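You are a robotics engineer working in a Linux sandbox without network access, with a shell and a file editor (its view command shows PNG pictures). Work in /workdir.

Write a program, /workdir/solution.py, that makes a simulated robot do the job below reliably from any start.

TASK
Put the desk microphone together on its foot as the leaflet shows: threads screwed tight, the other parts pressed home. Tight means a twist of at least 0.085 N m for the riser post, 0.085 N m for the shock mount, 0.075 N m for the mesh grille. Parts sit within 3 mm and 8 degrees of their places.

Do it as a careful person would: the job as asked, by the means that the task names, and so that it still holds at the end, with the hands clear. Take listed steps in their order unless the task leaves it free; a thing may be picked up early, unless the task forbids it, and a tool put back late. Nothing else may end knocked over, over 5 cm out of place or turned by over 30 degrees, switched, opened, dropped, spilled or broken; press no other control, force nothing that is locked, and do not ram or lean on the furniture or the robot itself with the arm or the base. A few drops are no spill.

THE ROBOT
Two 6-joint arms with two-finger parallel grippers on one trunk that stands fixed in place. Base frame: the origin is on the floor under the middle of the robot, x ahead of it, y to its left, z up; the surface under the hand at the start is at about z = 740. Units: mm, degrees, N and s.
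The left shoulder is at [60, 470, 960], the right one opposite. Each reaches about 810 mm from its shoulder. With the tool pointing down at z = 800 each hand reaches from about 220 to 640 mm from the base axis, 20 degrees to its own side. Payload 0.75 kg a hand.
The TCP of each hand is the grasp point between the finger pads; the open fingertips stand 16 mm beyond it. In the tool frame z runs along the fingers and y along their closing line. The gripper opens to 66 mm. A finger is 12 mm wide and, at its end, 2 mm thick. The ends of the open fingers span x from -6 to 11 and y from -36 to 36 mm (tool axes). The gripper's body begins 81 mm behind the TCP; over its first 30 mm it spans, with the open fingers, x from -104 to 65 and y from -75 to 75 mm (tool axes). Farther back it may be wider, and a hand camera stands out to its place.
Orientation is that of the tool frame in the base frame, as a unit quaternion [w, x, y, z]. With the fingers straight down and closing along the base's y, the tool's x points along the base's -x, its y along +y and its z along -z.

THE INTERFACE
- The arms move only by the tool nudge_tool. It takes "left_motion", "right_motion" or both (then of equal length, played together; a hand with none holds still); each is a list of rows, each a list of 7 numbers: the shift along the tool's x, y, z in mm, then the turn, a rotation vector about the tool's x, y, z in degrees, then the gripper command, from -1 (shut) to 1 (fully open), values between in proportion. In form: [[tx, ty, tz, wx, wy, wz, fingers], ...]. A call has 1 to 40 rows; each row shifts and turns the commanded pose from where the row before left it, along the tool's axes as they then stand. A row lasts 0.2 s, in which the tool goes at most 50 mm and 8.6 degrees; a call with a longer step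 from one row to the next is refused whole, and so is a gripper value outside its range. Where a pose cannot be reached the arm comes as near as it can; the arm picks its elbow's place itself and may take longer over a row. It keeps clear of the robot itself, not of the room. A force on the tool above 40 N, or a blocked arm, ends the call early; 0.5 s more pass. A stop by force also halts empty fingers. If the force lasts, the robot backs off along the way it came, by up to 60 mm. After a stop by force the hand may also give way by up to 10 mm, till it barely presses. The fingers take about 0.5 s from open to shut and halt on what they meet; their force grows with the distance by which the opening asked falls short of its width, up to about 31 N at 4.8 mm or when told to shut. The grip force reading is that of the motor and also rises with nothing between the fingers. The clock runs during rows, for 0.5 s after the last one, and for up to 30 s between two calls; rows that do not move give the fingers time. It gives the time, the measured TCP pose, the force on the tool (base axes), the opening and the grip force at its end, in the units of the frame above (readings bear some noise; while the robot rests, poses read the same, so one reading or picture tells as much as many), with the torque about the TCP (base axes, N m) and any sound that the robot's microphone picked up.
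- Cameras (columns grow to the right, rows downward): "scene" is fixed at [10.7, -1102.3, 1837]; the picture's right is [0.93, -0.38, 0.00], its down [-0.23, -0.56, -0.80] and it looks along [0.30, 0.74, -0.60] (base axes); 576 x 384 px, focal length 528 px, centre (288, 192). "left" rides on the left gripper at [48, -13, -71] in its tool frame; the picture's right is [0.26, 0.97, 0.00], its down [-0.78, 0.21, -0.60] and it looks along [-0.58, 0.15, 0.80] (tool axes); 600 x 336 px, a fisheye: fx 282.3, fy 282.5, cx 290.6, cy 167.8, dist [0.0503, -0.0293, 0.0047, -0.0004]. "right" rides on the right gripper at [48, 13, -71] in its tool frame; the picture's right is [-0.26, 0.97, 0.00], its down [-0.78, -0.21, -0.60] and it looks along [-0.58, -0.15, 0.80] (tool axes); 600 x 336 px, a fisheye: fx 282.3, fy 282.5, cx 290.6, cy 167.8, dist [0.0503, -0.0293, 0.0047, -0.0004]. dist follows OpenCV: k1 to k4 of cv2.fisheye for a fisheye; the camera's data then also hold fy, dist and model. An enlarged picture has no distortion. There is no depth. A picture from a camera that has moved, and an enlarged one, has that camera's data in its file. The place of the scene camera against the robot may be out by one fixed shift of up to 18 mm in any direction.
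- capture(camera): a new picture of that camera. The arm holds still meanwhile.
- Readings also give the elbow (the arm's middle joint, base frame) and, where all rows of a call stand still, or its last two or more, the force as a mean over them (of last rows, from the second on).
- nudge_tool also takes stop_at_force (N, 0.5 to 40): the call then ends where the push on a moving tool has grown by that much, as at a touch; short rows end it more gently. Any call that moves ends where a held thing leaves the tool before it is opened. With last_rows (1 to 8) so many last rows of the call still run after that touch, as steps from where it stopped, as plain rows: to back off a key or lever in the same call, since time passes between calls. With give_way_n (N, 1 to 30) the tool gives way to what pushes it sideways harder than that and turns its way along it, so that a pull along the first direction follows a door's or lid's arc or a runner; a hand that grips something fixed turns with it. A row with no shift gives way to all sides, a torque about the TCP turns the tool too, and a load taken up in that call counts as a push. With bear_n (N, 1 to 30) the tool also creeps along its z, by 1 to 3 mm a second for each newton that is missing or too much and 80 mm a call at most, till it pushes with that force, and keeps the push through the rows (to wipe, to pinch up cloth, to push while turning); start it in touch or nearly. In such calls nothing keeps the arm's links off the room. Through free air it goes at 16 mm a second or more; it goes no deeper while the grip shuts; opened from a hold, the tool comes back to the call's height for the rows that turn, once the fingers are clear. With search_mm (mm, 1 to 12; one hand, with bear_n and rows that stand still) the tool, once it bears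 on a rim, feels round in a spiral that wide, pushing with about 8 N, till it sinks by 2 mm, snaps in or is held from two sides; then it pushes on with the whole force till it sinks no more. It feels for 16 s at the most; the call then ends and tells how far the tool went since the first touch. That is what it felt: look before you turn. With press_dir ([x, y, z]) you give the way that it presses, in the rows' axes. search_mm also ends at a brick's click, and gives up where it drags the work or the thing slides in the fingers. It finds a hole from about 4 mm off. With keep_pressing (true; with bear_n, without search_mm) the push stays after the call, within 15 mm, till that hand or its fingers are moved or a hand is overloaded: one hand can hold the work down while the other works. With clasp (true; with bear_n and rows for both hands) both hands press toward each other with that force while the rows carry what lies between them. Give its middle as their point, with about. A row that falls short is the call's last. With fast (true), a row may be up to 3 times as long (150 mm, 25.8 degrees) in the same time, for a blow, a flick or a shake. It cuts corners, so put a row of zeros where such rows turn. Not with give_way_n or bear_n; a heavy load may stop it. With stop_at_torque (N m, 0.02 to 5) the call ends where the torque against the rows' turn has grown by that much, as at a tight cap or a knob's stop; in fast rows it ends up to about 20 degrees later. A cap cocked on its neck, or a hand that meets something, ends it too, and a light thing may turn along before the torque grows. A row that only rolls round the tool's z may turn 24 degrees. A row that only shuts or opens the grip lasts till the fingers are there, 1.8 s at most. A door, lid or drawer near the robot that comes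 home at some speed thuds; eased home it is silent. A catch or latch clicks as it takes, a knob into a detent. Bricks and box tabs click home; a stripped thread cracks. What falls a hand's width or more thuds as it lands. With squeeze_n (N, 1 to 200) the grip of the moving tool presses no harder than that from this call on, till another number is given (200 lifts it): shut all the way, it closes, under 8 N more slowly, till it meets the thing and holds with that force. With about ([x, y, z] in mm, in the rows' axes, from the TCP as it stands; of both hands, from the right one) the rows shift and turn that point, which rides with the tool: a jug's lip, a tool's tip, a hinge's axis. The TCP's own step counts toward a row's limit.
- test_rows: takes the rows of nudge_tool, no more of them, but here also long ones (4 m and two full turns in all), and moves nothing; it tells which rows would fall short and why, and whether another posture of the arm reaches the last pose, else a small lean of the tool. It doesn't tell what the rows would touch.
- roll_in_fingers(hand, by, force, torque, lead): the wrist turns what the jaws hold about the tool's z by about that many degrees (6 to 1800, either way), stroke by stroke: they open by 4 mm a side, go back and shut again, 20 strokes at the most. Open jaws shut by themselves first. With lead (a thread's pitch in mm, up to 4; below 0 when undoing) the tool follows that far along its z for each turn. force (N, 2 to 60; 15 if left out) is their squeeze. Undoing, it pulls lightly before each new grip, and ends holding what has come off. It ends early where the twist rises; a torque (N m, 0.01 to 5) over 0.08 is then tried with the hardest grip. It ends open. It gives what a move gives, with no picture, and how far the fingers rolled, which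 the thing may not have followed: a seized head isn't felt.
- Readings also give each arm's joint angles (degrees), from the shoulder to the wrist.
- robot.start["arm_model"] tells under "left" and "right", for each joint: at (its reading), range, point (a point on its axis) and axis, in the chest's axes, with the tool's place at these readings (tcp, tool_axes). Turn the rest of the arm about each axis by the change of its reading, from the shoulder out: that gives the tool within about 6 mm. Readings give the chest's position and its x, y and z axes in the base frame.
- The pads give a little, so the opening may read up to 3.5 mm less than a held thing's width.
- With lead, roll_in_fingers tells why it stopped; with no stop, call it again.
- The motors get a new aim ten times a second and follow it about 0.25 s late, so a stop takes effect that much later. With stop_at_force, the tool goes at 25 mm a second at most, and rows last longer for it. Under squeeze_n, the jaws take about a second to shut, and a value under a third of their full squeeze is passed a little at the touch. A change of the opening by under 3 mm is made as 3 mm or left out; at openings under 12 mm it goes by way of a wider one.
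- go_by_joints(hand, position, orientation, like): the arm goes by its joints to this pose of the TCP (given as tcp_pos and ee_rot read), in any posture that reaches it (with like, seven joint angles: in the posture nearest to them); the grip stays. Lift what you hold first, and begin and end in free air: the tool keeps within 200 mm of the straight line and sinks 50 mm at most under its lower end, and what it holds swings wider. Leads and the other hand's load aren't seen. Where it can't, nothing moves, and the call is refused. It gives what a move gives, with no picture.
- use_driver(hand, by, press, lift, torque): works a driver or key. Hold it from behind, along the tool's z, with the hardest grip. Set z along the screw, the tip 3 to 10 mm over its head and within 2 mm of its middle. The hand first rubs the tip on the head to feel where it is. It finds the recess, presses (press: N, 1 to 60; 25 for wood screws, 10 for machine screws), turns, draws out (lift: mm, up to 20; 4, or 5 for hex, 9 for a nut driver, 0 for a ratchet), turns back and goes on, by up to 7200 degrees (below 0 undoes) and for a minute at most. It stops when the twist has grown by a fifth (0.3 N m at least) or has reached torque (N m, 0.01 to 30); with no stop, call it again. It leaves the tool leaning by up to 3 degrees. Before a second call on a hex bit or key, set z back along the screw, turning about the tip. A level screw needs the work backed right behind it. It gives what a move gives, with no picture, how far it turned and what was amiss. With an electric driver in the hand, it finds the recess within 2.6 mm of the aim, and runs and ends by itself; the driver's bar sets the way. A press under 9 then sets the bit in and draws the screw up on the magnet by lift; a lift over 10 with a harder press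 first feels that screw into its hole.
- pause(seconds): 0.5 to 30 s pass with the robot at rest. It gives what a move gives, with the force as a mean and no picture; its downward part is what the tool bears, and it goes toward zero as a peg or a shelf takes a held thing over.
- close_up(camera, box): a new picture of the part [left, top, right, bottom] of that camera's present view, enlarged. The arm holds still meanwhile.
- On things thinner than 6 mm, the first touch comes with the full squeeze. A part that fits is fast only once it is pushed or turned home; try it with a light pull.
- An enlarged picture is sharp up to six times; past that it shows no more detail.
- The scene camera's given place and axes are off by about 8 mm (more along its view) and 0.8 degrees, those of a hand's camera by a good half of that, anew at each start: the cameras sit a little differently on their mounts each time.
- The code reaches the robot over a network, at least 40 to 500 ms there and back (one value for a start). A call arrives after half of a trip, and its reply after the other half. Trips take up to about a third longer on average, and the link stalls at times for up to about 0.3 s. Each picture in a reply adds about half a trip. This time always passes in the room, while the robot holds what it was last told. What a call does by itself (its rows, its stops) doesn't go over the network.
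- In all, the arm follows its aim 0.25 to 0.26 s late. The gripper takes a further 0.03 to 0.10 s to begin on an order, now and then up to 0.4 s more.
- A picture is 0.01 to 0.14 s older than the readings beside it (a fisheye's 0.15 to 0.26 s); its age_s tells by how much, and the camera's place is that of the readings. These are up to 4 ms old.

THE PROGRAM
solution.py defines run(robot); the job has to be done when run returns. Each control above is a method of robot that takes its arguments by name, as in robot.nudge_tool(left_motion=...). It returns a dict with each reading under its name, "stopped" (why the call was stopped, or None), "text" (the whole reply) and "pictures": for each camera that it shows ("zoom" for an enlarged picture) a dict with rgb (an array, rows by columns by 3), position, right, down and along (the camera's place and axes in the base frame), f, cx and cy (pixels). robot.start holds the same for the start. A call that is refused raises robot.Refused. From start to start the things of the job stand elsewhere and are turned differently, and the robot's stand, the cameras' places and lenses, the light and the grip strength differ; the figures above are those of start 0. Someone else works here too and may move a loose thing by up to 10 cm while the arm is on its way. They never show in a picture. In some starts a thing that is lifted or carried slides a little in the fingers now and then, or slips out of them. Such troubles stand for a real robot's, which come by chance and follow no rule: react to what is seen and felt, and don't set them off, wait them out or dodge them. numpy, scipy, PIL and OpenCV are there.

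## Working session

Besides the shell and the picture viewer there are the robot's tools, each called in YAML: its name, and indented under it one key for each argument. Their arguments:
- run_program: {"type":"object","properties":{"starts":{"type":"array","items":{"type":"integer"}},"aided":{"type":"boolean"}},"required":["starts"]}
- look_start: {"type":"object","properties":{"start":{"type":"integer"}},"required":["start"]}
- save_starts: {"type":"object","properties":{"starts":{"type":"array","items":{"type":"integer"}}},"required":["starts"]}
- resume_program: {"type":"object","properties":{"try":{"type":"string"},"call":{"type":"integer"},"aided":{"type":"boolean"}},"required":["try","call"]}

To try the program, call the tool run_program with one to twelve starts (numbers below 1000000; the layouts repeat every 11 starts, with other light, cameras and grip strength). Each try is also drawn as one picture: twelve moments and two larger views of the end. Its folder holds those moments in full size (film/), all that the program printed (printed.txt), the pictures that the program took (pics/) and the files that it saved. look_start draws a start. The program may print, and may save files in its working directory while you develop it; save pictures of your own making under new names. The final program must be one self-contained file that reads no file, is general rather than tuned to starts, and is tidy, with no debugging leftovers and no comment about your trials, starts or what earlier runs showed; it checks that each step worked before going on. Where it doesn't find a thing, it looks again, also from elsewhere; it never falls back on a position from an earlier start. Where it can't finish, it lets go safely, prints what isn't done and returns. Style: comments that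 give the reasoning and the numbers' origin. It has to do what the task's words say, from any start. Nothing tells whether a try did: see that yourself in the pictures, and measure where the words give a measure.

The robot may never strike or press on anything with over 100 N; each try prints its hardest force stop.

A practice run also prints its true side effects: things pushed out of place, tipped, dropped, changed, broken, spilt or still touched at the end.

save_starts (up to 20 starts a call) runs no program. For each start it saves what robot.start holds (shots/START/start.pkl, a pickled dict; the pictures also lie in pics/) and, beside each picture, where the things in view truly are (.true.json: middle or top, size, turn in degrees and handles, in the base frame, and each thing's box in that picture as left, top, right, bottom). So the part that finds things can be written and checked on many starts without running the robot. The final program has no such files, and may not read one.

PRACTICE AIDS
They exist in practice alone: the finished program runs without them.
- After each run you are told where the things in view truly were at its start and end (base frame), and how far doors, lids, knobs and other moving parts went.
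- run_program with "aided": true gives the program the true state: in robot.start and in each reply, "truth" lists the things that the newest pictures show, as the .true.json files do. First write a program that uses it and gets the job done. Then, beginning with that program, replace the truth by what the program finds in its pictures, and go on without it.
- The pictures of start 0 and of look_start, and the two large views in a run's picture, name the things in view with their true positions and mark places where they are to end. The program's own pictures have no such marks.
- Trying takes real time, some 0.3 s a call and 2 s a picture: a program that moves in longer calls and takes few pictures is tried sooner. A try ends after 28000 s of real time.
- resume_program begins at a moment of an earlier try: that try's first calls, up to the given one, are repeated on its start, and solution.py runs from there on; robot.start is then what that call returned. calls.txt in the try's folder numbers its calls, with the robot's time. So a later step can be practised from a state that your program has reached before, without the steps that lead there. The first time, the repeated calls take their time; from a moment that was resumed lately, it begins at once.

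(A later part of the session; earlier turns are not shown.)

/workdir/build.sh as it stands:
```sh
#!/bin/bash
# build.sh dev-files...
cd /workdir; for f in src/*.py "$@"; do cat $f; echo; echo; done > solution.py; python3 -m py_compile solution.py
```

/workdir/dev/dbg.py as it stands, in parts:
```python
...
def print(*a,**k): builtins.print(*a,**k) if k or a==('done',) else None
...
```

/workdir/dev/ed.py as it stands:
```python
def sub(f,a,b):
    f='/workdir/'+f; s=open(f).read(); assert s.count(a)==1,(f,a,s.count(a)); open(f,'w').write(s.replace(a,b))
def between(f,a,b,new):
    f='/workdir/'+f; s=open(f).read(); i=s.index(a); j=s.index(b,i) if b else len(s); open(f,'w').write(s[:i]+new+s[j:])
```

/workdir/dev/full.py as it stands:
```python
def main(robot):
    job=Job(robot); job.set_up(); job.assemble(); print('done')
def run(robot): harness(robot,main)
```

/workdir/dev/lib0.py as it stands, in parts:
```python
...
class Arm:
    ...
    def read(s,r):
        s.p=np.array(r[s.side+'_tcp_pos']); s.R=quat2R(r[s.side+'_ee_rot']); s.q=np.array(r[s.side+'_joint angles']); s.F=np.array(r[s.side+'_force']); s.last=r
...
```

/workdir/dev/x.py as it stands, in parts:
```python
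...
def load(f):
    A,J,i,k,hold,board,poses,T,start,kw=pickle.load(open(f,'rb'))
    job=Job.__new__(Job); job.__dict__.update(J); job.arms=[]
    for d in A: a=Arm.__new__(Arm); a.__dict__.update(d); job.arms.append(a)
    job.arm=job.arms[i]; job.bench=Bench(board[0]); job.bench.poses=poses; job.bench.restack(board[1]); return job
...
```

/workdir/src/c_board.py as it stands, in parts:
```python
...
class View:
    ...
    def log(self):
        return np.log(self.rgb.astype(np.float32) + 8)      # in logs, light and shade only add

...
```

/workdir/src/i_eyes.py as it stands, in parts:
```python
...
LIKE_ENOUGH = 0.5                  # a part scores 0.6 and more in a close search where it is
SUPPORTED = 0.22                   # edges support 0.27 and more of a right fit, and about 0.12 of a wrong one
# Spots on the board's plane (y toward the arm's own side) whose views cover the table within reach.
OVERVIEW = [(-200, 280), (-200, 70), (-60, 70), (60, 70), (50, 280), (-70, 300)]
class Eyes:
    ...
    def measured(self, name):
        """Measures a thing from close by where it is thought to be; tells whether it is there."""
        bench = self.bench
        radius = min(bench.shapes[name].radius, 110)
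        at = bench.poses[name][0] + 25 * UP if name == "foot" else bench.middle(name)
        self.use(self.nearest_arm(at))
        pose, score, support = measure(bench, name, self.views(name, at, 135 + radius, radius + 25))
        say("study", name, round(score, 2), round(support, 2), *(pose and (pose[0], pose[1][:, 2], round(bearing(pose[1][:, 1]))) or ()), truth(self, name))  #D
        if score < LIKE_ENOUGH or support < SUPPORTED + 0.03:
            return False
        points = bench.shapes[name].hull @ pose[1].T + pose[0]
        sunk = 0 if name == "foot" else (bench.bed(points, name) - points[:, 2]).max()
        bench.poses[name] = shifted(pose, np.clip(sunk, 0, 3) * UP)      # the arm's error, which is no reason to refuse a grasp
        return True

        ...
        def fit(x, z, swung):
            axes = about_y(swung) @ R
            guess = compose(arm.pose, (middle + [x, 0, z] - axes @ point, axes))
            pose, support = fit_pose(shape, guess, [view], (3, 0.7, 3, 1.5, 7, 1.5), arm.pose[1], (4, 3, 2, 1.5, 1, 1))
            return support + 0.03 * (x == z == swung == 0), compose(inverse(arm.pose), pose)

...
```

```bash
cd /workdir && python3 - <<'E'
exec(open('/workdir/dev/ed.py').read())
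between('src/i_eyes.py','SUPPORTED =','# Spots on','''# Edges support 0.3 and more of a right fit. A wrong one gets about 0.12, but up to 0.24 where a search chose it.
SUPPORTED, CONVINCING = 0.22, 0.27
''')
sub('src/i_eyes.py','support < SUPPORTED + 0.03','support < CONVINCING')
E
./build.sh dev/log.py dev/dbg.py dev/full.py
```

```text
(no output)
```

run_program:
  starts: [22,23,24,25,26,27,28,29,30,31,32]
  aided: true

```text
start 22: the program ran to its end; ended at 1602 s after 691 calls; force stops 0; side effects: guest foam is still touched; picture: runs/025_start22/film.png
truly, at the start (base frame, mm): stand foot middle [525.0, 70.0, 764.0], turned -90.0 degrees; riser post middle [427.0, -121.0, 755.0], turned -179.0 degrees; shock mount middle [455.0, 341.0, 761.0], turned 71.0 degrees; microphone body middle [642.0, 237.0, 767.0], turned -129.0 degrees; microphone capsule middle [456.0, 190.0, 763.0], turned -116.0 degrees; mesh grille middle [477.0, -60.0, 768.0], turned -115.0 degrees; foam windscreen middle [473.0, -178.0, 778.0], turned 180.0 degrees; pop filter middle [643.0, -48.0, 765.0], turned 0.0 degrees; beige project board middle [565.0, 70.0, 750.0], turned -90.0 degrees
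truly, at the end (base frame, mm): stand foot middle [301.0, 4.0, 756.0], turned 24.0 degrees; riser post middle [301.0, 4.0, 784.0], turned 11.0 degrees; shock mount middle [301.0, 4.0, 817.0], turned 58.0 degrees; microphone body middle [301.0, 4.0, 849.0], turned 7.0 degrees; microphone capsule middle [301.0, 4.0, 890.0], turned -146.0 degrees; mesh grille middle [301.0, 4.0, 903.0], turned 56.0 degrees; foam windscreen middle [470.0, -171.0, 778.0], turned 178.0 degrees; pop filter middle [643.0, -48.0, 765.0], turned 0.0 degrees; beige project board middle [565.0, 70.0, 750.0], turned -90.0 degrees; microphone leaflet middle [829.0, -2.0, 873.0], turned -85.0 degrees
 held thing left the tool; the commanded pose is now the measured one

start 23: the program ran to its end; ended at 1826 s after 815 calls; force stops 0; side effects: guest foam is still touched; picture: runs/025_start23/film.png
truly, at the start (base frame, mm): stand foot middle [479.0, 67.0, 764.0], turned 167.0 degrees; riser post middle [643.0, 329.0, 755.0], turned 89.0 degrees; shock mount middle [445.0, 281.0, 767.0], turned 41.0 degrees; microphone body middle [635.0, 201.0, 767.0], turned -167.0 degrees; microphone capsule middle [564.0, -105.0, 763.0], turned -13.0 degrees; mesh grille middle [367.0, -90.0, 760.0], turned 87.0 degrees; foam windscreen middle [535.0, -195.0, 775.0], turned -104.0 degrees; pop filter middle [643.0, -48.0, 765.0], turned 0.0 degrees; beige project board middle [565.0, 70.0, 750.0], turned -90.0 degrees
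truly, at the end (base frame, mm): stand foot middle [298.0, 10.0, 756.0], turned 29.0 degrees; riser post middle [298.0, 10.0, 784.0], turned -146.0 degrees; shock mount middle [298.0, 10.0, 817.0], turned 0.0 degrees; microphone body middle [298.0, 10.0, 849.0], turned -109.0 degrees; mesh grille middle [298.0, 10.0, 903.0], turned -35.0 degrees; foam windscreen middle [487.0, -225.0, 770.0], turned -101.0 degrees; pop filter middle [643.0, -48.0, 765.0], turned 0.0 degrees; beige project board middle [565.0, 70.0, 750.0], turned -90.0 degrees
 held thing left the tool; the commanded pose is now the measured one

start 24: the program ran to its end; ended at 2099 s after 846 calls; force stops 0; side effects: guest foam is still touched; picture: runs/025_start24/film.png
truly, at the start (base frame, mm): stand foot middle [459.0, 90.0, 764.0], turned -1.0 degrees; riser post middle [455.0, -24.0, 758.0], turned 121.0 degrees; shock mount middle [533.0, 266.0, 767.0], turned 129.0 degrees; microphone body middle [667.0, 90.0, 767.0], turned -180.0 degrees; microphone capsule middle [567.0, 67.0, 763.0], turned 174.0 degrees; mesh grille middle [507.0, -168.0, 768.0], turned -68.0 degrees; foam windscreen middle [423.0, -138.0, 775.0], turned -111.0 degrees; pop filter middle [643.0, -48.0, 765.0], turned 0.0 degrees; beige project board middle [565.0, 70.0, 750.0], turned -90.0 degrees
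truly, at the end (base frame, mm): stand foot middle [307.0, 7.0, 756.0], turned 32.0 degrees; riser post middle [307.0, 7.0, 784.0], turned -35.0 degrees; shock mount middle [307.0, 7.0, 817.0], turned 12.0 degrees; microphone body middle [307.0, 7.0, 849.0], turned -32.0 degrees; mesh grille middle [307.0, 7.0, 903.0], turned 52.0 degrees; foam windscreen middle [425.0, -144.0, 775.0], turned -105.0 degrees; pop filter middle [644.0, -47.0, 765.0], turned 1.0 degrees; beige project board middle [565.0, 70.0, 750.0], turned -90.0 degrees; microphone leaflet middle [845.0, 2.0, 873.0], turned -98.0 degrees
 held thing left the tool; the commanded pose is now the measured one

start 25: the program ran to its end; ended at 1517 s after 680 calls; force stops 0; side effects: none; picture: runs/025_start25/film.png
truly, at the start (base frame, mm): stand foot middle [426.0, 118.0, 764.0], turned -172.0 degrees; riser post middle [512.0, 345.0, 758.0], turned -1.0 degrees; shock mount middle [397.0, 320.0, 767.0], turned 151.0 degrees; microphone body middle [619.0, 302.0, 767.0], turned 151.0 degrees; microphone capsule middle [503.0, 244.0, 763.0], turned 85.0 degrees; mesh grille middle [334.0, 19.0, 760.0], turned -156.0 degrees; foam windscreen middle [505.0, -43.0, 778.0], turned 19.0 degrees; pop filter middle [591.0, 7.0, 765.0], turned -1.0 degrees; beige project board middle [515.0, 126.0, 750.0], turned -91.0 degrees
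truly, at the end (base frame, mm): stand foot middle [303.0, 9.0, 756.0], turned 27.0 degrees; riser post middle [303.0, 9.0, 784.0], turned 1.0 degrees; shock mount middle [303.0, 9.0, 817.0], turned 107.0 degrees; microphone body middle [303.0, 9.0, 849.0], turned 5.0 degrees; microphone capsule middle [303.0, 9.0, 891.0], turned 58.0 degrees; mesh grille middle [352.0, -165.0, 766.0], turned -137.0 degrees; foam windscreen middle [505.0, -43.0, 778.0], turned 19.0 degrees; pop filter middle [591.0, 6.0, 765.0], turned -1.0 degrees; beige project board middle [515.0, 126.0, 750.0], turned -91.0 degrees
s not to be found")
<run_path>.Trouble: the grille is not to be found

start 26: the program ran to its end; ended at 1559 s after 746 calls; force stops 0; side effects: none; picture: runs/025_start26/film.png
truly, at the start (base frame, mm): stand foot middle [477.0, -87.0, 764.0], turned 75.0 degrees; riser post middle [534.0, 84.0, 758.0], turned -94.0 degrees; shock mount middle [450.0, 187.0, 767.0], turned 104.0 degrees; microphone body middle [676.0, 109.0, 767.0], turned -146.0 degrees; microphone capsule middle [547.0, 248.0, 753.0], turned -30.0 degrees; mesh grille middle [374.0, -345.0, 760.0], turned -47.0 degrees; foam windscreen middle [539.0, -245.0, 778.0], turned -79.0 degrees; pop filter middle [643.0, -148.0, 765.0], turned 0.0 degrees; beige project board middle [565.0, -30.0, 750.0], turned -90.0 degrees
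truly, at the end (base frame, mm): stand foot middle [311.0, 1.0, 756.0], turned 25.0 degrees; riser post middle [311.0, 1.0, 784.0], turned -41.0 degrees; shock mount middle [311.0, 1.0, 817.0], turned 33.0 degrees; microphone body middle [311.0, 1.0, 849.0], turned -3.0 degrees; microphone capsule middle [311.0, 1.0, 890.0], turned -180.0 degrees; mesh grille middle [311.0, 1.0, 903.0], turned -170.0 degrees; foam windscreen middle [311.0, 1.0, 919.0], turned -45.0 degrees; pop filter middle [643.0, -148.0, 765.0], turned 0.0 degrees; beige project board middle [565.0, -30.0, 750.0], turned -90.0 degrees; teal t-shirt middle [580.0, 720.0, 742.0], its own corners (two of the hem, then the upper outer ends) [[213.0, 969.0, 742.0], [213.0, 471.0, 742.0], [763.0, 358.0, 741.0], [762.0, 1082.0, 741.0]], the middle of its top edge [893.0, 720.0, 742.0], 100% lying open
e(f"the {name} is not home")
<run_path>.Trouble: the foam is not home

start 27: the program ran to its end; ended at 1459 s after 660 calls; force stops 0; side effects: guest foam is still touched; picture: runs/025_start27/film.png
truly, at the start (base frame, mm): stand foot middle [429.0, 42.0, 763.0], turned 140.0 degrees; riser post middle [592.0, 307.0, 758.0], turned -104.0 degrees; shock mount middle [471.0, 256.0, 767.0], turned -42.0 degrees; microphone body middle [664.0, 230.0, 767.0], turned 110.0 degrees; microphone capsule middle [483.0, 177.0, 763.0], turned -126.0 degrees; mesh grille middle [549.0, -122.0, 768.0], turned 115.0 degrees; foam windscreen middle [421.0, -159.0, 775.0], turned 120.0 degrees; pop filter middle [643.0, -48.0, 765.0], turned 0.0 degrees; beige project board middle [565.0, 70.0, 750.0], turned -90.0 degrees
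truly, at the end (base frame, mm): stand foot middle [301.0, 7.0, 756.0], turned 32.0 degrees; riser post middle [301.0, 7.0, 784.0], turned -130.0 degrees; shock mount middle [301.0, 7.0, 817.0], turned -50.0 degrees; microphone body middle [301.0, 7.0, 849.0], turned -3.0 degrees; microphone capsule middle [301.0, 7.0, 891.0], turned -158.0 degrees; mesh grille middle [301.0, 7.0, 903.0], turned -101.0 degrees; foam windscreen middle [426.0, -157.0, 776.0], turned 115.0 degrees; pop filter middle [643.0, -49.0, 765.0], turned 0.0 degrees; beige project board middle [565.0, 69.0, 750.0], turned -90.0 degrees; microphone leaflet middle [840.0, 33.0, 873.0], turned -96.0 degrees
 held thing left the tool; the commanded pose is now the measured one

start 28: the program ran to its end; ended at 1448 s after 673 calls; force stops 0; side effects: guest foam is still touched; picture: runs/025_start28/film.png
truly, at the start (base frame, mm): stand foot middle [442.0, 11.0, 763.0], turned -5.0 degrees; riser post middle [520.0, -171.0, 758.0], turned 107.0 degrees; shock mount middle [482.0, 160.0, 767.0], turned 145.0 degrees; microphone body middle [644.0, 7.0, 767.0], turned -147.0 degrees; microphone capsule middle [577.0, -209.0, 763.0], turned -11.0 degrees; mesh grille middle [447.0, -274.0, 768.0], turned 120.0 degrees; foam windscreen middle [541.0, -337.0, 770.0], turned -153.0 degrees; pop filter middle [651.0, -176.0, 765.0], turned -1.0 degrees; beige project board middle [574.0, -57.0, 750.0], turned -91.0 degrees
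truly, at the end (base frame, mm): stand foot middle [306.0, 7.0, 756.0], turned 32.0 degrees; riser post middle [306.0, 7.0, 784.0], turned 104.0 degrees; shock mount middle [306.0, 7.0, 817.0], turned 103.0 degrees; microphone body middle [306.0, 7.0, 849.0], turned -73.0 degrees; mesh grille middle [306.0, 7.0, 903.0], turned 15.0 degrees; foam windscreen middle [541.0, -335.0, 770.0], turned -151.0 degrees; pop filter middle [650.0, -176.0, 765.0], turned -1.0 degrees; beige project board middle [574.0, -57.0, 750.0], turned -91.0 degrees; microphone leaflet middle [833.0, -188.0, 873.0], turned -87.0 degrees; teal t-shirt middle [580.0, 670.0, 742.0], its own corners (two of the hem, then the upper outer ends) [[213.0, 919.0, 742.0], [213.0, 421.0, 742.0], [762.0, 308.0, 741.0], [761.0, 1032.0, 741.0]], the middle of its top edge [893.0, 670.0, 742.0], 100% lying open
 held thing left the tool; the commanded pose is now the measured one

start 29: the program ran to its end; ended at 765 s after 384 calls; force stops 0; side effects: guest body is still touched; picture: runs/025_start29/film.png
truly, at the start (base frame, mm): stand foot middle [455.0, 66.0, 764.0], turned 87.0 degrees; riser post middle [348.0, 164.0, 750.0], turned -24.0 degrees; shock mount middle [448.0, 290.0, 767.0], turned -63.0 degrees; microphone body middle [675.0, 132.0, 767.0], turned -91.0 degrees; microphone capsule middle [576.0, 279.0, 763.0], turned -39.0 degrees; mesh grille middle [446.0, -146.0, 768.0], turned 31.0 degrees; foam windscreen middle [551.0, -77.0, 778.0], turned -153.0 degrees; pop filter middle [643.0, -48.0, 765.0], turned 0.0 degrees; beige project board middle [565.0, 70.0, 750.0], turned -90.0 degrees
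truly, at the end (base frame, mm): stand foot middle [303.0, 3.0, 756.0], turned 30.0 degrees; riser post middle [303.0, 3.0, 784.0], turned -161.0 degrees; shock mount middle [303.0, 3.0, 817.0], turned -136.0 degrees; microphone body middle [363.0, 207.0, 980.0], turned 131.0 degrees; microphone capsule middle [576.0, 279.0, 763.0], turned -39.0 degrees; mesh grille middle [446.0, -146.0, 768.0], turned 31.0 degrees; foam windscreen middle [551.0, -77.0, 778.0], turned -153.0 degrees; pop filter middle [643.0, -48.0, 765.0], turned 0.0 degrees; beige project board middle [565.0, 70.0, 750.0], turned -90.0 degrees
e for the {name}")
<run_path>.Trouble: there is no place for the body

start 30: the program ran to its end; ended at 1458 s after 666 calls; force stops 0; side effects: none; picture: runs/025_start30/film.png
truly, at the start (base frame, mm): stand foot middle [389.0, 137.0, 764.0], turned 81.0 degrees; riser post middle [305.0, 332.0, 750.0], turned -175.0 degrees; shock mount middle [526.0, 196.0, 767.0], turned -69.0 degrees; microphone body middle [535.0, 294.0, 767.0], turned -107.0 degrees; microphone capsule middle [394.0, 24.0, 763.0], turned 95.0 degrees; mesh grille middle [453.0, 0.0, 774.0], turned -90.0 degrees; foam windscreen middle [401.0, -147.0, 775.0], turned -141.0 degrees; pop filter middle [593.0, 2.0, 765.0], turned 0.0 degrees; beige project board middle [515.0, 120.0, 750.0], turned -90.0 degrees
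truly, at the end (base frame, mm): stand foot middle [299.0, 17.0, 756.0], turned 35.0 degrees; riser post middle [299.0, 17.0, 784.0], turned -42.0 degrees; shock mount middle [299.0, 17.0, 817.0], turned -129.0 degrees; microphone body middle [299.0, 17.0, 849.0], turned 14.0 degrees; microphone capsule middle [299.0, 17.0, 890.0], turned 92.0 degrees; mesh grille middle [331.0, 212.0, 766.0], turned -82.0 degrees; foam windscreen middle [401.0, -147.0, 775.0], turned -141.0 degrees; pop filter middle [593.0, 2.0, 765.0], turned 0.0 degrees; beige project board middle [515.0, 120.0, 750.0], turned -90.0 degrees; microphone leaflet middle [783.0, 60.0, 873.0], turned -85.0 degrees
s not to be found")
<run_path>.Trouble: the grille is not to be found

start 31: the program ran to its end; ended at 1091 s after 436 calls; force stops 0; side effects: none; picture: runs/025_start31/film.png
truly, at the start (base frame, mm): stand foot middle [493.0, -50.0, 764.0], turned 180.0 degrees; riser post middle [481.0, 56.0, 758.0], turned -172.0 degrees; shock mount middle [564.0, 189.0, 767.0], turned -93.0 degrees; microphone body middle [680.0, 183.0, 767.0], turned 101.0 degrees; microphone capsule middle [482.0, 233.0, 755.0], turned -156.0 degrees; mesh grille middle [490.0, -182.0, 768.0], turned 83.0 degrees; foam windscreen middle [491.0, -292.0, 776.0], turned 162.0 degrees; pop filter middle [643.0, -148.0, 765.0], turned 0.0 degrees; beige project board middle [565.0, -30.0, 750.0], turned -90.0 degrees
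truly, at the end (base frame, mm): stand foot middle [309.0, 0.0, 756.0], turned 29.0 degrees; riser post middle [309.0, 0.0, 784.0], turned -25.0 degrees; shock mount middle [309.0, 0.0, 821.0], turned 113.0 degrees; microphone body middle [680.0, 183.0, 767.0], turned 101.0 degrees; microphone capsule middle [482.0, 233.0, 755.0], turned -156.0 degrees; mesh grille middle [489.0, -182.0, 768.0], turned 83.0 degrees; foam windscreen middle [491.0, -292.0, 776.0], turned 162.0 degrees; pop filter middle [643.0, -148.0, 765.0], turned 0.0 degrees; beige project board middle [565.0, -30.0, 750.0], turned -90.0 degrees
is not to be found")
<run_path>.Trouble: the mount is not to be found

start 32: the program ran to its end; ended at 1269 s after 587 calls; force stops 5, the hardest at 47 N; side effects: guest grille is still touched; picture: runs/025_start32/film.png
truly, at the start (base frame, mm): stand foot middle [529.0, -27.0, 764.0], turned -91.0 degrees; riser post middle [489.0, 131.0, 758.0], turned 111.0 degrees; shock mount middle [510.0, 216.0, 767.0], turned -111.0 degrees; microphone body middle [592.0, 183.0, 767.0], turned -78.0 degrees; microphone capsule middle [426.0, -139.0, 753.0], turned 90.0 degrees; mesh grille middle [522.0, -169.0, 768.0], turned -92.0 degrees; foam windscreen middle [487.0, -253.0, 778.0], turned -111.0 degrees; pop filter middle [646.0, -146.0, 765.0], turned -1.0 degrees; beige project board middle [569.0, -27.0, 750.0], turned -91.0 degrees
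truly, at the end (base frame, mm): stand foot middle [338.0, -78.0, 759.0], turned 60.0 degrees; riser post middle [339.0, -79.0, 787.0], turned -85.0 degrees; shock mount middle [340.0, -81.0, 821.0], turned -99.0 degrees; microphone body middle [341.0, -83.0, 853.0], turned -66.0 degrees; microphone capsule middle [342.0, -85.0, 894.0], turned 144.0 degrees; mesh grille middle [342.0, -85.0, 909.0], turned -133.0 degrees; foam windscreen middle [487.0, -253.0, 778.0], turned -111.0 degrees; pop filter middle [645.0, -146.0, 765.0], turned -1.0 degrees; beige project board middle [569.0, -27.0, 750.0], turned -91.0 degrees; teal t-shirt middle [580.0, 720.0, 742.0], its own corners (two of the hem, then the upper outer ends) [[212.0, 969.0, 742.0], [213.0, 471.0, 742.0], [762.0, 358.0, 741.0], [761.0, 1082.0, 741.0]], the middle of its top edge [893.0, 720.0, 742.0], 100% lying open
 are from after the stop); the commanded pose is now the measured one
```

```bash
cd /workdir; for d in runs/025*; do echo == $d $(tail -n1 $d/dbg.txt); grep -E "TROUBLE" $d/dbg.txt | sed 's/TROUBLE//; s/; the commanded.*//; s/was stopped: stopped in//' | cut -c1-110; done
```

```text
== runs/025_start22 691 153 END robot 1602 s, real 2552 s, cpu 203 s
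 307  69  the fingers don't get round the body
 494 113  the grille is not where it was
 610 133  the right arm  row 3 (right hand): the held thing left the tool
 629 138  the right arm  row 3 (right hand): the held thing left the tool
 652 143  the right arm  row 3 (right hand): the held thing left the tool
 672 148  the right arm  row 3 (right hand): the held thing left the tool
 691 153  the right arm  row 3 (right hand): the held thing left the tool
== runs/025_start23 815 185 END robot 1826 s, real 2808 s, cpu 241 s
 390  86  the fingers don't get round the body
 599 133  the grille is not where it was
 640 141  the grille is not where it was
 671 148  the grille is not where it was
 741 165  the right arm  row 2 (right hand): the held thing left the tool
 759 170  the right arm  row 2 (right hand): the held thing left the tool
 778 175  the right arm  row 2 (right hand): the held thing left the tool
 796 180  the right arm  row 1 (right hand): the held thing left the tool
 815 185  the right arm  row 2 (right hand): the held thing left the tool
== runs/025_start24 846 207 END robot 2099 s, real 3161 s, cpu 259 s
 334  74  the fingers don't get round the body
 519 116  the right arm  row 7 (right hand): the held thing left the tool
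 543 126  the grille is not where it was
 601 144  the grille is not where it was
 652 167  the grille is not to be found
 768 187  the right arm  row 1 (right hand): the held thing left the tool
 786 192  the right arm  row 3 (right hand): the held thing left the tool
 804 197  the right arm  row 3 (right hand): the held thing left the tool
 827 202  the right arm  row 1 (right hand): the held thing left the tool
 846 207  the right arm  row 3 (right hand): the held thing left the tool
== runs/025_start25 680 187 END robot 1517 s, real 2438 s, cpu 203 s
 514 113  the grille is not where it was
 565 136  the grille is not to be found
 578 141  the grille is not where it was
 629 164  the grille is not to be found
 680 187  the grille is not to be found
== runs/025_start26 746 158 END robot 1559 s, real 2645 s, cpu 192 s
 605 125  the right arm  row 3 (right hand): the held thing left the tool
 625 130  the right arm  row 9 (right hand): the held thing left the tool
 645 135  the right arm  row 3 (right hand): the held thing left the tool
 666 140  the right arm  row 3 (right hand): the held thing left the tool
 746 158  the foam is not home
== runs/025_start27 660 149 END robot 1459 s, real 2399 s, cpu 192 s
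 311  70  the fingers don't get round the body
 586 129  the right arm  row 2 (right hand): the held thing left the tool
 604 134  the right arm  row 2 (right hand): the held thing left the tool
 623 139  the right arm  row 2 (right hand): the held thing left the tool
 642 144  the right arm  row 1 (right hand): the held thing left the tool
 660 149  the right arm  row 2 (right hand): the held thing left the tool
== runs/025_start28 673 146 END robot 1448 s, real 2316 s, cpu 185 s
 438  95  the grille can't be brought to its place as it is held
 477 106  the grille is not where it was
 594 126  the right arm  row 3 (right hand): the held thing left the tool
 615 131  the right arm  row 3 (right hand): the held thing left the tool
 636 136  the right arm  row 1 (right hand): the held thing left the tool
 654 141  the right arm  row 3 (right hand): the held thing left the tool
 673 146  the right arm  row 1 (right hand): the held thing left the tool
== runs/025_start29 384 84 END robot 765 s, real 1354 s, cpu 120 s
 372  80  the body can't be brought to its place as it is held
 375  81  there is no place for the body
 378  82  there is no place for the body
 381  83  there is no place for the body
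 384  84  there is no place for the body
== runs/025_start30 666 204 END robot 1457 s, real 2504 s, cpu 221 s
 497 125  the grille is not to be found
 518 135  the grille is not where it was
 567 158  the grille is not to be found
 616 181  the grille is not to be found
 666 204  the grille is not to be found
== runs/025_start31 436 149 END robot 1090 s, real 1926 s, cpu 195 s
 253  68  the foot is not where it was
 259  70  the left arm  row 8 (left hand): the held thing left the tool
 334 101  the mount is not to be found
 387 126  the mount is not to be found
 436 149  the mount is not to be found
== runs/025_start32 587 135 END robot 1269 s, real 2322 s, cpu 158 s
 313  70  the fingers don't get round the body
 359  83  the body is not where it was
 571 131  the right arm  row 5 (right hand): the force on the tool passed its limit at 40 N (the readings are 
 575 132  the right arm  row 7 (right hand): the force on the tool passed its limit at 40 N (the readings are 
 579 133  the right arm  row 6 (right hand): the force on the tool passed its limit at 40 N (the readings are 
 583 134  the right arm  row 10 (right hand): the force on the tool passed its limit at 45 N (the readings are
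 587 135  the right arm  row 8 (right hand): the force on the tool passed its limit at 47 N (the readings are 
```

```bash
cd /workdir && sed -n '/begin_foam/,$p' runs/025_start26/dbg.txt | grep -vE "STATE|File|^ +[a-z~^]" | cut -c1-190 | awk 'NR<12 || NR>36' | head -60; sed -n '/begin_foam/,$p' runs/025_start27/dbg.txt | head -8 | cut -c1-170; python3 - <<'E'
import pickle
L=pickle.load(open('/workdir/runs/025_start27/log.pkl','rb'))
for i in range(583,588):
    n,kw,r=L[i]; print(i,n,kw.get('squeeze_n'),(kw.get('right_motion') or [[0]])[0][-1],r.get('right_gripper_width'),r.get('right_finger_force'),r.get('right_tcp_pos'),[t['centre'] for t in r['truth'] if 'foam' in t['name']])
E
```

```text
 592 124 study foam 1.05 0.57 [ 534.03 -243.96  748.43] [ 0. -0.  1.] 103 <539 -245 778 y-79 t0>
 592 124 take foam right [25.29 47.12 69.89  0.25 62.94  2.01] 0.0 [ 0.  0. 32.]
 594 125   confirm foam 0.64 [0.41 0.08 0.1 ] [ 0. -0.  1.]
 604 125   at [-3.54 -1.9  -1.91] [3.2 0.2 3.7]
 605 125 TROUBLE the right arm was stopped: stopped in row 3 (right hand): the held thing left the tool; the commanded pose is now the measured one
 613 127 study foot 1.1 0.59 [306.09   0.68 739.52] [0. 0. 1.] -65 <311 1 756 y25 t0>
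 618 129 study foam 1.04 0.6 [ 533.76 -245.    748.04] [ 0. -0.  1.] 88 <538 -246 778 y-80 t0>
 618 129 take foam right [ 25.36  47.12  69.97   0.06  63.   -12.42] 0.0 [ 0.  0. 32.]
 620 130   confirm foam 0.62 [-0.35 -0.04  0.59] [ 0. -0.  1.]
 623 130   at [-1.23  1.77 -1.57] [1.5 0.8 3.1]
 624 130   width 49.2
 705 150   on [ 0.85  1.08 40.15] F [ 7.  12.1  2.2] Tz 0.03 w 49.2 <311 1 949 y-54 t3> <311 1 756 y25 t0>
 706 150   press 4 27.6 [ 0.    0.   40.15] F [1.4  2.98 5.78] Tz 0.04 w 49.2 <312 1 944 y-51 t1> <311 1 756 y25 t0>
 707 150   press 4 17.2 [ 0.    0.   40.15] F [0.85 2.11 6.29] Tz -0.01 w 49.2 <312 1 944 y-50 t0> <311 1 756 y25 t0>
 708 150   press 4 6.7 [ 0.    0.   40.15] F [1.16 2.25 6.03] Tz -0.02 w 49.5 <312 1 944 y-49 t1> <311 1 756 y25 t0>
 716 152 check foam 0.62 [ 0.04 -0.21 13.03] 0.2 foot [307.62   2.06 739.64] <312 1 920 y-45 t0> <311 1 756 y25 t0>
 718 153   confirm foam 0.87 [-0.21 -0.49  0.66] [0. 0. 1.]
 721 153   press 4 12.2 [-0.22 -0.74 13.69] F [ 7.99 14.38  5.26] Tz -0.00 w 10.6 <312 1 920 y-45 t0> <311 1 756 y25 t0>
 722 153   press 4 10.9 [-0.22 -0.74 13.69] F [ 4.05  8.15 18.59] Tz 0.02 w 10.6 <312 2 919 y-45 t0> <311 1 756 y25 t0> heard: snap
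 728 155 check foam 0.79 [-0.05 -0.03 11.24] 0.2 foot [306.97   1.   741.02] <311 1 919 y-45 t0> <311 1 756 y25 t0>
 730 156   confirm foam 0.83 [ 0.36  0.22 -0.03] [-0.  0.  1.]
 733 156   press 4 10.2 [ 0.33  0.19 11.21] F [ 7.93 14.26  6.2 ] Tz 0.00 w 10.6 <311 1 919 y-45 t0> <311 1 756 y25 t0>
 734 156   press 4 9.7 [ 0.33  0.19 11.21] F [ 3.59  5.77 20.09] Tz -0.03 w 10.6 <312 2 919 y-45 t0> <311 1 756 y25 t0>
 735 156   press 9 9.7 [ 0.33  0.19 11.21] F [-3.16 -5.9  14.55] Tz 0.01 w 10.6 <311 2 919 y-45 t0> <311 1 756 y25 t0>
 736 156   press 14 9.6 [ 0.33  0.19 11.21] F [-2.21 -5.42 18.09] Tz -0.01 w 10.6 <311 2 919 y-45 t0> <311 1 756 y25 t0>
 737 156   press 19 9.6 [ 0.33  0.19 11.21] F [-2.28 -4.8  18.98] Tz -0.02 w 10.6 <311 1 919 y-45 t0> <311 1 756 y25 t0>
 738 156   press 24 9.5 [ 0.33  0.19 11.21] F [-3.9  -7.72 19.78] Tz -0.01 w 10.6 <311 1 919 y-45 t0> <311 1 756 y25 t0>
 739 156   press 29 9.5 [ 0.33  0.19 11.21] F [-2.06 -3.67 26.64] Tz 0.00 w 10.6 <311 2 919 y-45 t0> <311 1 756 y25 t0>
 740 156   press 34 9.3 [ 0.33  0.19 11.21] F [ 5.22  8.27 37.36] Tz -0.02 w 10.6 <311 2 918 y-45 t0> <311 1 756 y25 t0>
 746 158 check foam 0.65 [-0.32  0.09 10.93] 0.6 foot [306.67   1.35 741.25] <311 1 919 y-45 t0> <311 1 756 y25 t0>
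 746 158 TROUBLE the foam is not home
Traceback (most recent call last):
<run_path>.Trouble: the foam is not home
 746 158 END robot 1559 s, real 2645 s, cpu 192 s
 577 126 STATE begin_foam 577
 581 128 study foam 1.03 0.51 [ 422.71 -160.66  745.94] [-0.2   0.    0.98] 92 <421 -159 775 y119 t11>
 581 128 take foam right [ 44.35  34.58  96.21 -12.06  41.73  50.48] 0.2 [ 0.  0. 32.]
 583 129   confirm foam 0.53 [0.49 0.1  0.18] [-0.2   0.    0.98]
 585 129   at [0.21 0.75 0.38] [-5.5 -3.3  3.4]
 586 129 TROUBLE the right arm was stopped: stopped in row 2 (right hand): the held thing left the tool; the commanded pose is now the measured one
 594 131 study foot 1.1 0.61 [294.95   5.35 738.87] [-0. -0.  1.] -59 <301 7 756 y32 t0>
 594 131 STATE begin_foam 594
583 close_up None 0 None None None [[421.0, -159.0, 775.0]]
584 nudge_tool None 1.0 65.6 0.0 [418.5, -157.0, 806.3] [[421.0, -159.0, 775.0]]
585 nudge_tool None 1.0 65.6 0.1 [422.4, -158.2, 782.1] [[421.0, -159.0, 775.0]]
586 nudge_tool 200 0.48484848484848486 49.5 1.6 [423.3, -158.1, 781.4] [[422.0, -159.0, 775.0]]
587 go_by_joints None 0 49.1 0.5 [423.4, -158.2, 781.5] [[422.0, -159.0, 775.0]]
```

```bash
cd /workdir && for s in 22 23 24 27 32; do grep -B4 "get round" runs/025_start$s/dbg.txt | grep -v TROUBLE | cut -c1-170; done; for s in 25 30 22 23; do echo == $s; grep -E "(study|confirm|searched|put) grille" runs/025_start$s/dbg.txt | cut -c1-140 | head -12; done
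```

```text
 295  68 study body 1.09 0.69 [615.66 262.05 766.26] [ 0.77 -0.63  0.  ] 52 <642 237 767 y-129 t90>
 295  68 take body left [ 19.15  60.99  47.4   11.18  53.97 -24.79] 0.4 [ 0.  0. 45.]
 297  69   confirm body 0.66 [ 0.26  0.46 -0.81] [ 0.77 -0.63  0.  ]
 307  69   at [ 9.77 -6.46  3.99] [-16.7   7.2   8.1]
 378  85 study body 0.99 0.71 [641.96 161.69 766.2 ] [-0.17  0.99  0.01] -166 <632 200 767 y-170 t90>
 378  85 take body left [ 14.55  65.95  43.09  40.17  62.91 -80.89] 1.2 [ 0.  0. 45.]
 380  86   confirm body 0.72 [-0.12 -0.87 -0.64] [-0.17  0.99  0.01]
 390  86   at [  3.76 -11.19   2.46] [-14.4   7.3   8.8]
 322  73 study body 1.01 0.63 [668.03 126.33 765.82] [ 0.01 -1.    0.01] 2 <667 90 767 y-180 t90>
 322  73 take body left [ 31.95  66.04  42.79   0.94  31.5  -64.38] 5.0 [ 0.  0. 35.]
 324  74   confirm body 0.68 [ 0.37 -0.67 -1.09] [ 0.01 -1.    0.01]
 334  74   at [ 2.5  -8.37 -0.94] [-14.5  12.2  11.2]
 299  69 study body 1.11 0.7 [626.56 217.28 767.06] [0.94 0.35 0.01] 112 <664 229 767 y110 t90>
 299  69 take body left [ 27.82  63.75  44.76 -27.44  52.58  61.9 ] 0.6 [ 0.  0. 45.]
 301  70   confirm body 0.69 [ 0.27  0.77 -0.76] [0.94 0.34 0.01]
 311  70   at [ 8.04 -3.54  4.26] [-16.5   8.1   5.2]
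 301  69 study body 1.17 0.68 [555.91 178.01 766.86] [ 0.98  0.22 -0.  ] -77 <592 183 767 y-78 t90>
 301  69 take body left [28.57 59.92 47.76 -3.18 61.79 42.94] 0.6 [ 0.  0. 45.]
 303  70   confirm body 0.74 [ 0.36 -0.05  0.13] [0.98 0.22 0.  ]
 313  70   at [ 5.91 -4.13  3.59] [-16.8   8.7   6.9]
== 25
  86  32 study grille 1.11 0.43 [318.71  43.14 758.27] [ 0.43 -0.9   0.  ] 26 <334 19 760 y-156 t90>
  89  33   confirm grille 0.31 [ 0.83 -0.4  -0.94] [ 0.43 -0.91 -0.01]
  99  34 put grille [ 63.76  59.96  68.58 -39.22  99.05 144.26] [-0.71 -0.99 -1.74] [ -7.5 -12.6  10.1]
 502 107 study grille 1.03 0.24 [ 350.29 -163.82  740.02] [0.01 0.   1.  ] 77 <352 -165 766 y-137 t0>
 508 110   searched grille 160 0.92 [ 351.14 -164.4   765.37] <352 -165 766 y-137 t0>
 512 112 study grille 1.07 0.27 [ 351.95 -164.99  739.56] [-0.02  0.02  1.  ] 72 <352 -165 766 y-137 t0>
 514 113   confirm grille 0.2 [-0.8  -0.6  -0.26] [-0.02  0.02  1.  ]
 525 117 study grille 1.09 0.24 [ 351.3 -164.1  741. ] [-0.02  0.    1.  ] 85 <352 -165 766 y-137 t0>
 531 120   searched grille 160 0.92 [ 350.78 -164.47  765.87] <352 -165 766 y-137 t0>
 535 122 study grille 1.08 0.22 [ 350.84 -164.08  740.35] [-0.01 -0.    1.  ] 105 <352 -165 766 y-137 t0>
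 560 134   searched grille inf 0.88 [ 348.4  -165.95  767.81] <352 -165 766 y-137 t0>
 565 136 study grille 0.98 0.24 [ 350.8  -164.24  739.57] [0.01 0.01 1.  ] 90 <352 -165 766 y-137 t0>
== 30
 436 102 study grille 0.97 0.29 [454.49   1.1  748.9 ] [-0.01  0.01  1.  ] 90 <453 0 774 y-90 t0>
 438 103   confirm grille 0.22 [ 0.14 -0.01 -0.97] [-0.01  0.01  1.  ]
 451 104 put grille [42.82 36.25 98.34  1.1  60.4   2.93] [-0.05 -0.52 -6.04] [-10.9  10.9  28.1]
 457 106 study grille 0.99 0.25 [331.95 212.93 740.58] [-0.01  0.02  1.  ] 72 <331 212 766 y-82 t0>
 463 109   searched grille 160 0.8 [331.27 213.89 764.67] <331 212 766 y-82 t0>
 467 111 study grille 0.96 0.26 [331.48 213.26 740.48] [0.01 0.01 1.  ] 65 <331 212 766 y-82 t0>
 492 123   searched grille inf 0.77 [330.67 211.32 768.74] <331 212 766 y-82 t0>
 497 125 study grille 0.95 0.24 [332.  213.  740.1] [-0.02  0.02  1.  ] 104 <331 212 766 y-82 t0>
 506 129 study grille 0.96 0.25 [331.82 213.94 739.93] [ 0.01 -0.01  1.  ] 80 <331 212 766 y-82 t0>
 512 132   searched grille 160 0.8 [331.76 213.64 764.38] <331 212 766 y-82 t0>
 516 134 study grille 0.93 0.28 [332.08 212.67 740.04] [0.01 0.02 1.  ] 89 <331 212 766 y-82 t0>
 518 135   confirm grille 0.19 [-0.26  1.72 -0.62] [0.01 0.02 1.  ]
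== 22
 443 104 study grille 1.05 0.47 [502.7  -66.59 767.62] [-0.91  0.41 -0.01] -115 <477 -60 768 y-115 t90>
 445 105   confirm grille 0.33 [ 0.03 -0.61 -0.25] [-0.91  0.42 -0.01]
 460 106 put grille [ 15.51  31.46 105.49  15.2   41.65 -85.45] [-0.72 -0.1   0.52] [-1.1 -0.1  6.2]
 466 108 study grille 1.06 0.42 [ 457.22 -304.54  758.76] [-0.01 -1.    0.02] 101 <453 -333 760 y0 t90>
 468 109   confirm grille 0.28 [-0.06 -0.34 -1.16] [ 0.   -1.    0.02]
 486 110 put grille [   3.68   59.66   67.33   36.12   99.18 -146.23] [-5.27  0.24 -2.08] [-0.1  0.6  3.3]
 492 112 study grille 1.11 0.28 [ 460.19 -328.89  740.54] [-0.01 -0.03  1.  ] 98 <456 -332 766 y-53 t0>
 494 113   confirm grille 0.21 [-0.32 -1.12 -0.49] [-0.01 -0.03  1.  ]
 505 117 study grille 1.1 0.31 [ 460.56 -328.81  740.94] [-0.02 -0.03  1.  ] 105 <456 -332 766 y-53 t0>
 507 118   confirm grille 0.23 [-0.71 -0.9  -0.36] [-0.02 -0.03  1.  ]
 535 124   confirm grille 0.52 [ 0.75 -0.37 -0.19] [0. 0. 1.]
 545 125   confirm grille 0.48 [-0.31  0.03 -0.34] [0. 0. 1.]
== 23
 112  40 study grille 0.84 0.43 [342.85 -89.99 757.87] [ 1.   -0.07  0.02] -97 <367 -90 760 y87 t90>
 114  41   confirm grille 0.28 [ 0.9   0.4  -0.81] [ 1.   -0.07  0.01]
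 124  42 put grille [ 61.24  56.4   72.96 -38.14  93.29 143.88] [ 0.17 -0.82 -0.72] [-6.6 -9.5  6.7]
 550 121 study grille 1.05 0.21 [ 364.71 -175.82  740.57] [-0.01 -0.04  1.  ] 93 <364 -175 766 y-60 t0>
 556 124   searched grille 160 0.86 [ 362.85 -177.04  763.67] <364 -175 766 y-60 t0>
 560 126 study grille 1.14 0.29 [ 365.28 -177.22  739.54] [-0.02  0.01  1.  ] 94 <364 -175 766 y-60 t0>
 562 127   confirm grille 0.27 [-0.65  0.54 -0.57] [-0.02  0.01  1.  ]
 599 133   confirm grille 0.21 [ 0.4  -1.04  0.28] [-0.    0.01  1.  ]
 613 138   confirm grille 0.55 [-2.13 -1.52 -0.67] [-0.   -0.01  1.  ]
 620 139   confirm grille 0.35 [ 1.94 -0.96 -1.32] [-0.  0.  1.]
 630 140   confirm grille 0.38 [ 0.5  -2.39  0.36] [-0.  0.  1.]
 640 141   confirm grille 0.22 [-0.01 -1.26 -0.33] [ 0. -0.  1.]
```

```bash
cd /workdir && sed -n '/begin_body/,$p' runs/025_start29/dbg.txt | grep -vE "STATE|File|^ +[a-z~^]|width" | cut -c1-190 | head -22; echo == 31; sed -n '/begin_mount/,$p' runs/025_start31/dbg.txt | grep -vE "STATE|File|^ +[a-z~^]" | cut -c1-190 | head -18; echo == 32;  grep -B14 -m1 "passed its limit" runs/025_start32/dbg.txt | cut -c1-190
```

```text
 356  78 study body 1.08 0.67 [641.27 134.31 767.  ] [ 1.   -0.02 -0.01] 79 <675 132 767 y-91 t90>
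 356  78 take body left [ 34.67  67.61  45.55 -48.9   31.16  69.86] 1.5 [ 0.  0. 45.]
 358  79   confirm body 0.63 [ 0.61 -0.37 -0.36] [ 1.   -0.02 -0.  ]
 368  79   at [ 4.75 -4.1   4.57] [-13.9   9.5   5.9]
 372  80   in hand body [0.69, 0.45, 0.26, 0.53, 0.51, 0.14, 0.6, 0.69] [-4.03 -0.42  2.98] [-0.68  0.02  0.73] was [-3.37  0.    4.72] [-0.65  0.    0.76] 37.0
 372  80 TROUBLE the body can't be brought to its place as it is held
 375  81   in hand body [0.73, 0.41, 0.54, 0.5, 0.51, 0.12, 0.51, 0.73] [-4.39 -0.48  2.52] [-0.69  0.02  0.72] was [-4.03 -0.42  2.98] [-0.68  0.02  0.73] 37.0
 375  81 TROUBLE there is no place for the body
 378  82   in hand body [0.72, 0.38, 0.51, 0.57, 0.54, 0.11, 0.27, 0.72] [-4.48 -0.46  2.21] [-0.7   0.02  0.71] was [-4.39 -0.48  2.52] [-0.69  0.02  0.72] 37.0
 378  82 TROUBLE there is no place for the body
 381  83   in hand body [0.75, 0.46, 0.52, 0.56, 0.48, 0.09, 0.29, 0.75] [-4.47 -0.45  2.15] [-0.7   0.02  0.71] was [-4.48 -0.46  2.21] [-0.7   0.02  0.71] 37.0
 381  83 TROUBLE there is no place for the body
 384  84   in hand body [0.74, 0.47, 0.48, 0.56, 0.46, 0.1, 0.2, 0.74] [-4.41 -0.52  2.63] [-0.7   0.02  0.72] was [-4.47 -0.45  2.15] [-0.7   0.02  0.71] 37.0
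 384  84 TROUBLE there is no place for the body
Traceback (most recent call last):
<run_path>.Trouble: there is no place for the body
 384  84 END robot 765 s, real 1354 s, cpu 120 s
== 31
 210  54 study mount 0.28 0.07 [578.88 237.12 775.68] [-0.01 -1.    0.02] 24 <510 106 767 y-94 t0>
 216  57   searched mount 160 1.21 [506.53 109.77 772.13] <510 106 767 y-94 t0>
 220  59 study mount 1.26 0.52 [506.43 109.1  747.83] [-0.   -0.01  1.  ] 90 <510 106 767 y-94 t0>
 220  59 take mount left [ 39.18  59.41  45.66  -0.46  75.24 -10.98] 0.0 [ 0.  0. 32.]
 222  60   confirm mount 0.77 [ 0.38  0.24 -0.53] [ 0.   -0.01  1.  ]
 224  60   at [-1.61  0.41 -2.04] [ 0.8 -0.2  3.6]
 225  60   width 55.0
 228  61   in hand mount [0.77, 0.25, 0.4, 0.23, 0.41, 0.4, 0.47, 0.77] [3.35 0.67 5.14] [-0.01  0.01 -1.  ] was [4.46 0.   5.7 ] [-0.01  0.   -1.  ] 55.0
 235  64   confirm foot 0.53 [1.76 1.93 0.75] [ 0. -0.  1.]
 238  64   hover 16.0 [-0.31  0.1  -1.45] [63.39 43.05 63.66 -0.86 73.01  4.39]
 240  64   hover 15 [ 0.74  0.3  -0.37] [63.53 43.22 63.75 -0.93 72.85  3.78]
 241  64   down [ 0.   -0.82  9.61] F [-2.3  4.3 14. ] Tz 0.02 w 54.7 <305 -8 822 y-104 t0> <305 -8 756 y39 t0>
 243  64   searched [0.87 7.78 9.01] F [ 3.5 -5.  -2. ] Tz 0.00 w 55.0 <305 1 822 y-103 t0> <305 1 756 y54 t0>
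 246  65   in hand mount [0.46, 0.45, 0.23, 0.73, 0.34, 0.4, 0.31, 0.73] [3.54 0.71 9.49] [-0.01  0.02 -1.  ] was [3.35 0.67 5.14] [-0.01  0.01 -1.  ] 55.0
 253  68   confirm foot 0.02 [-0.09 -0.2  -0.01] [ 0. -0.  1.]
 253  68 TROUBLE the foot is not where it was
 256  69   in hand mount [0.76, 0.26, 0.3, 0.32, 0.34, 0.38, 0.35, 0.76] [3.57 0.72 9.47] [-0.01  0.02 -1.  ] was [3.54 0.71 9.49] [-0.01  0.02 -1.  ] 55.0
 258  70   in hand mount [0.76, 0.23, 0.39, 0.26, 0.32, 0.31, 0.73, 0.76] [3.75 0.69 9.25] [ 0.1   0.02 -0.99] was [3.57 0.72 9.47] [-0.01  0.02 -1.  ] 55.0
== 32
 528 127   confirm foot 0.72 [ 0.2   0.45 -0.17] [-0.  0.  1.]
 538 127   hover 33.19999999999999 [ 1.47 -1.35 -5.28] [55.16 46.59 44.39 24.73 94.8  75.79]
 547 127   hover 12 [-0.51  0.7   1.21] [54.96 47.62 47.74 24.38 91.46 74.05]
 547 127 STATE hover_grille 547
 548 127   down [ 0.52  0.75 10.14] F [10.6  1.6 22.7] Tz 0.03 w 38.0 <295 19 910 y174 t2> <300 17 756 y23 t0>
 550 127   searched [ 0.3   0.24 10.23] F [ 2.1  3.2 -0.2] Tz 0.02 w 38.0 <294 18 910 y176 t3> <300 17 756 y23 t0>
 553 128   in hand grille [0.06, 0.51, 0.04, 0.34, 0.07, 0.09, 0.12, 0.51] [ 9.48  0.51 -0.33] [ 0.46  0.01 -0.89] was [ 3.94  0.19 -2.62] [ 0.42  0.   -0.91] 38.0
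 558 130   confirm foot 0.77 [-0.31  0.42 -0.07] [-0.  0.  1.]
 561 130   hover 33.19999999999999 [ 0.14 -0.72  0.41] [53.95 47.71 44.06 26.38 95.06 74.86]
 563 130   hover 12 [-0.22 -0.04  0.33] [53.87 48.27 47.07 26.3  92.08 73.29]
 563 130 STATE hover_grille 563
 564 130   down [0.88 0.75 6.06] F [ 5.6  6.4 11.9] Tz 0.06 w 38.0 <300 17 906 y174 t0> <300 17 756 y23 t0>
 566 130   searched [0.12 2.09 5.99] F [3.  2.3 0.1] Tz -0.00 w 38.2 <299 19 906 y170 t1> <299 17 756 y24 t0>
 569 131   in hand grille [0.63, 0.23, 0.1, 0.49, 0.42, 0.4, 0.37, 0.63] [8.57 0.37 2.26] [ 0.44  0.   -0.9 ] was [ 9.48  0.51 -0.33] [ 0.46  0.01 -0.89] 38.0
 571 131 TROUBLE the right arm was stopped: stopped in row 5 (right hand): the force on the tool passed its limit at 40 N (the readings are from after the stop); the commanded pose is now th
```

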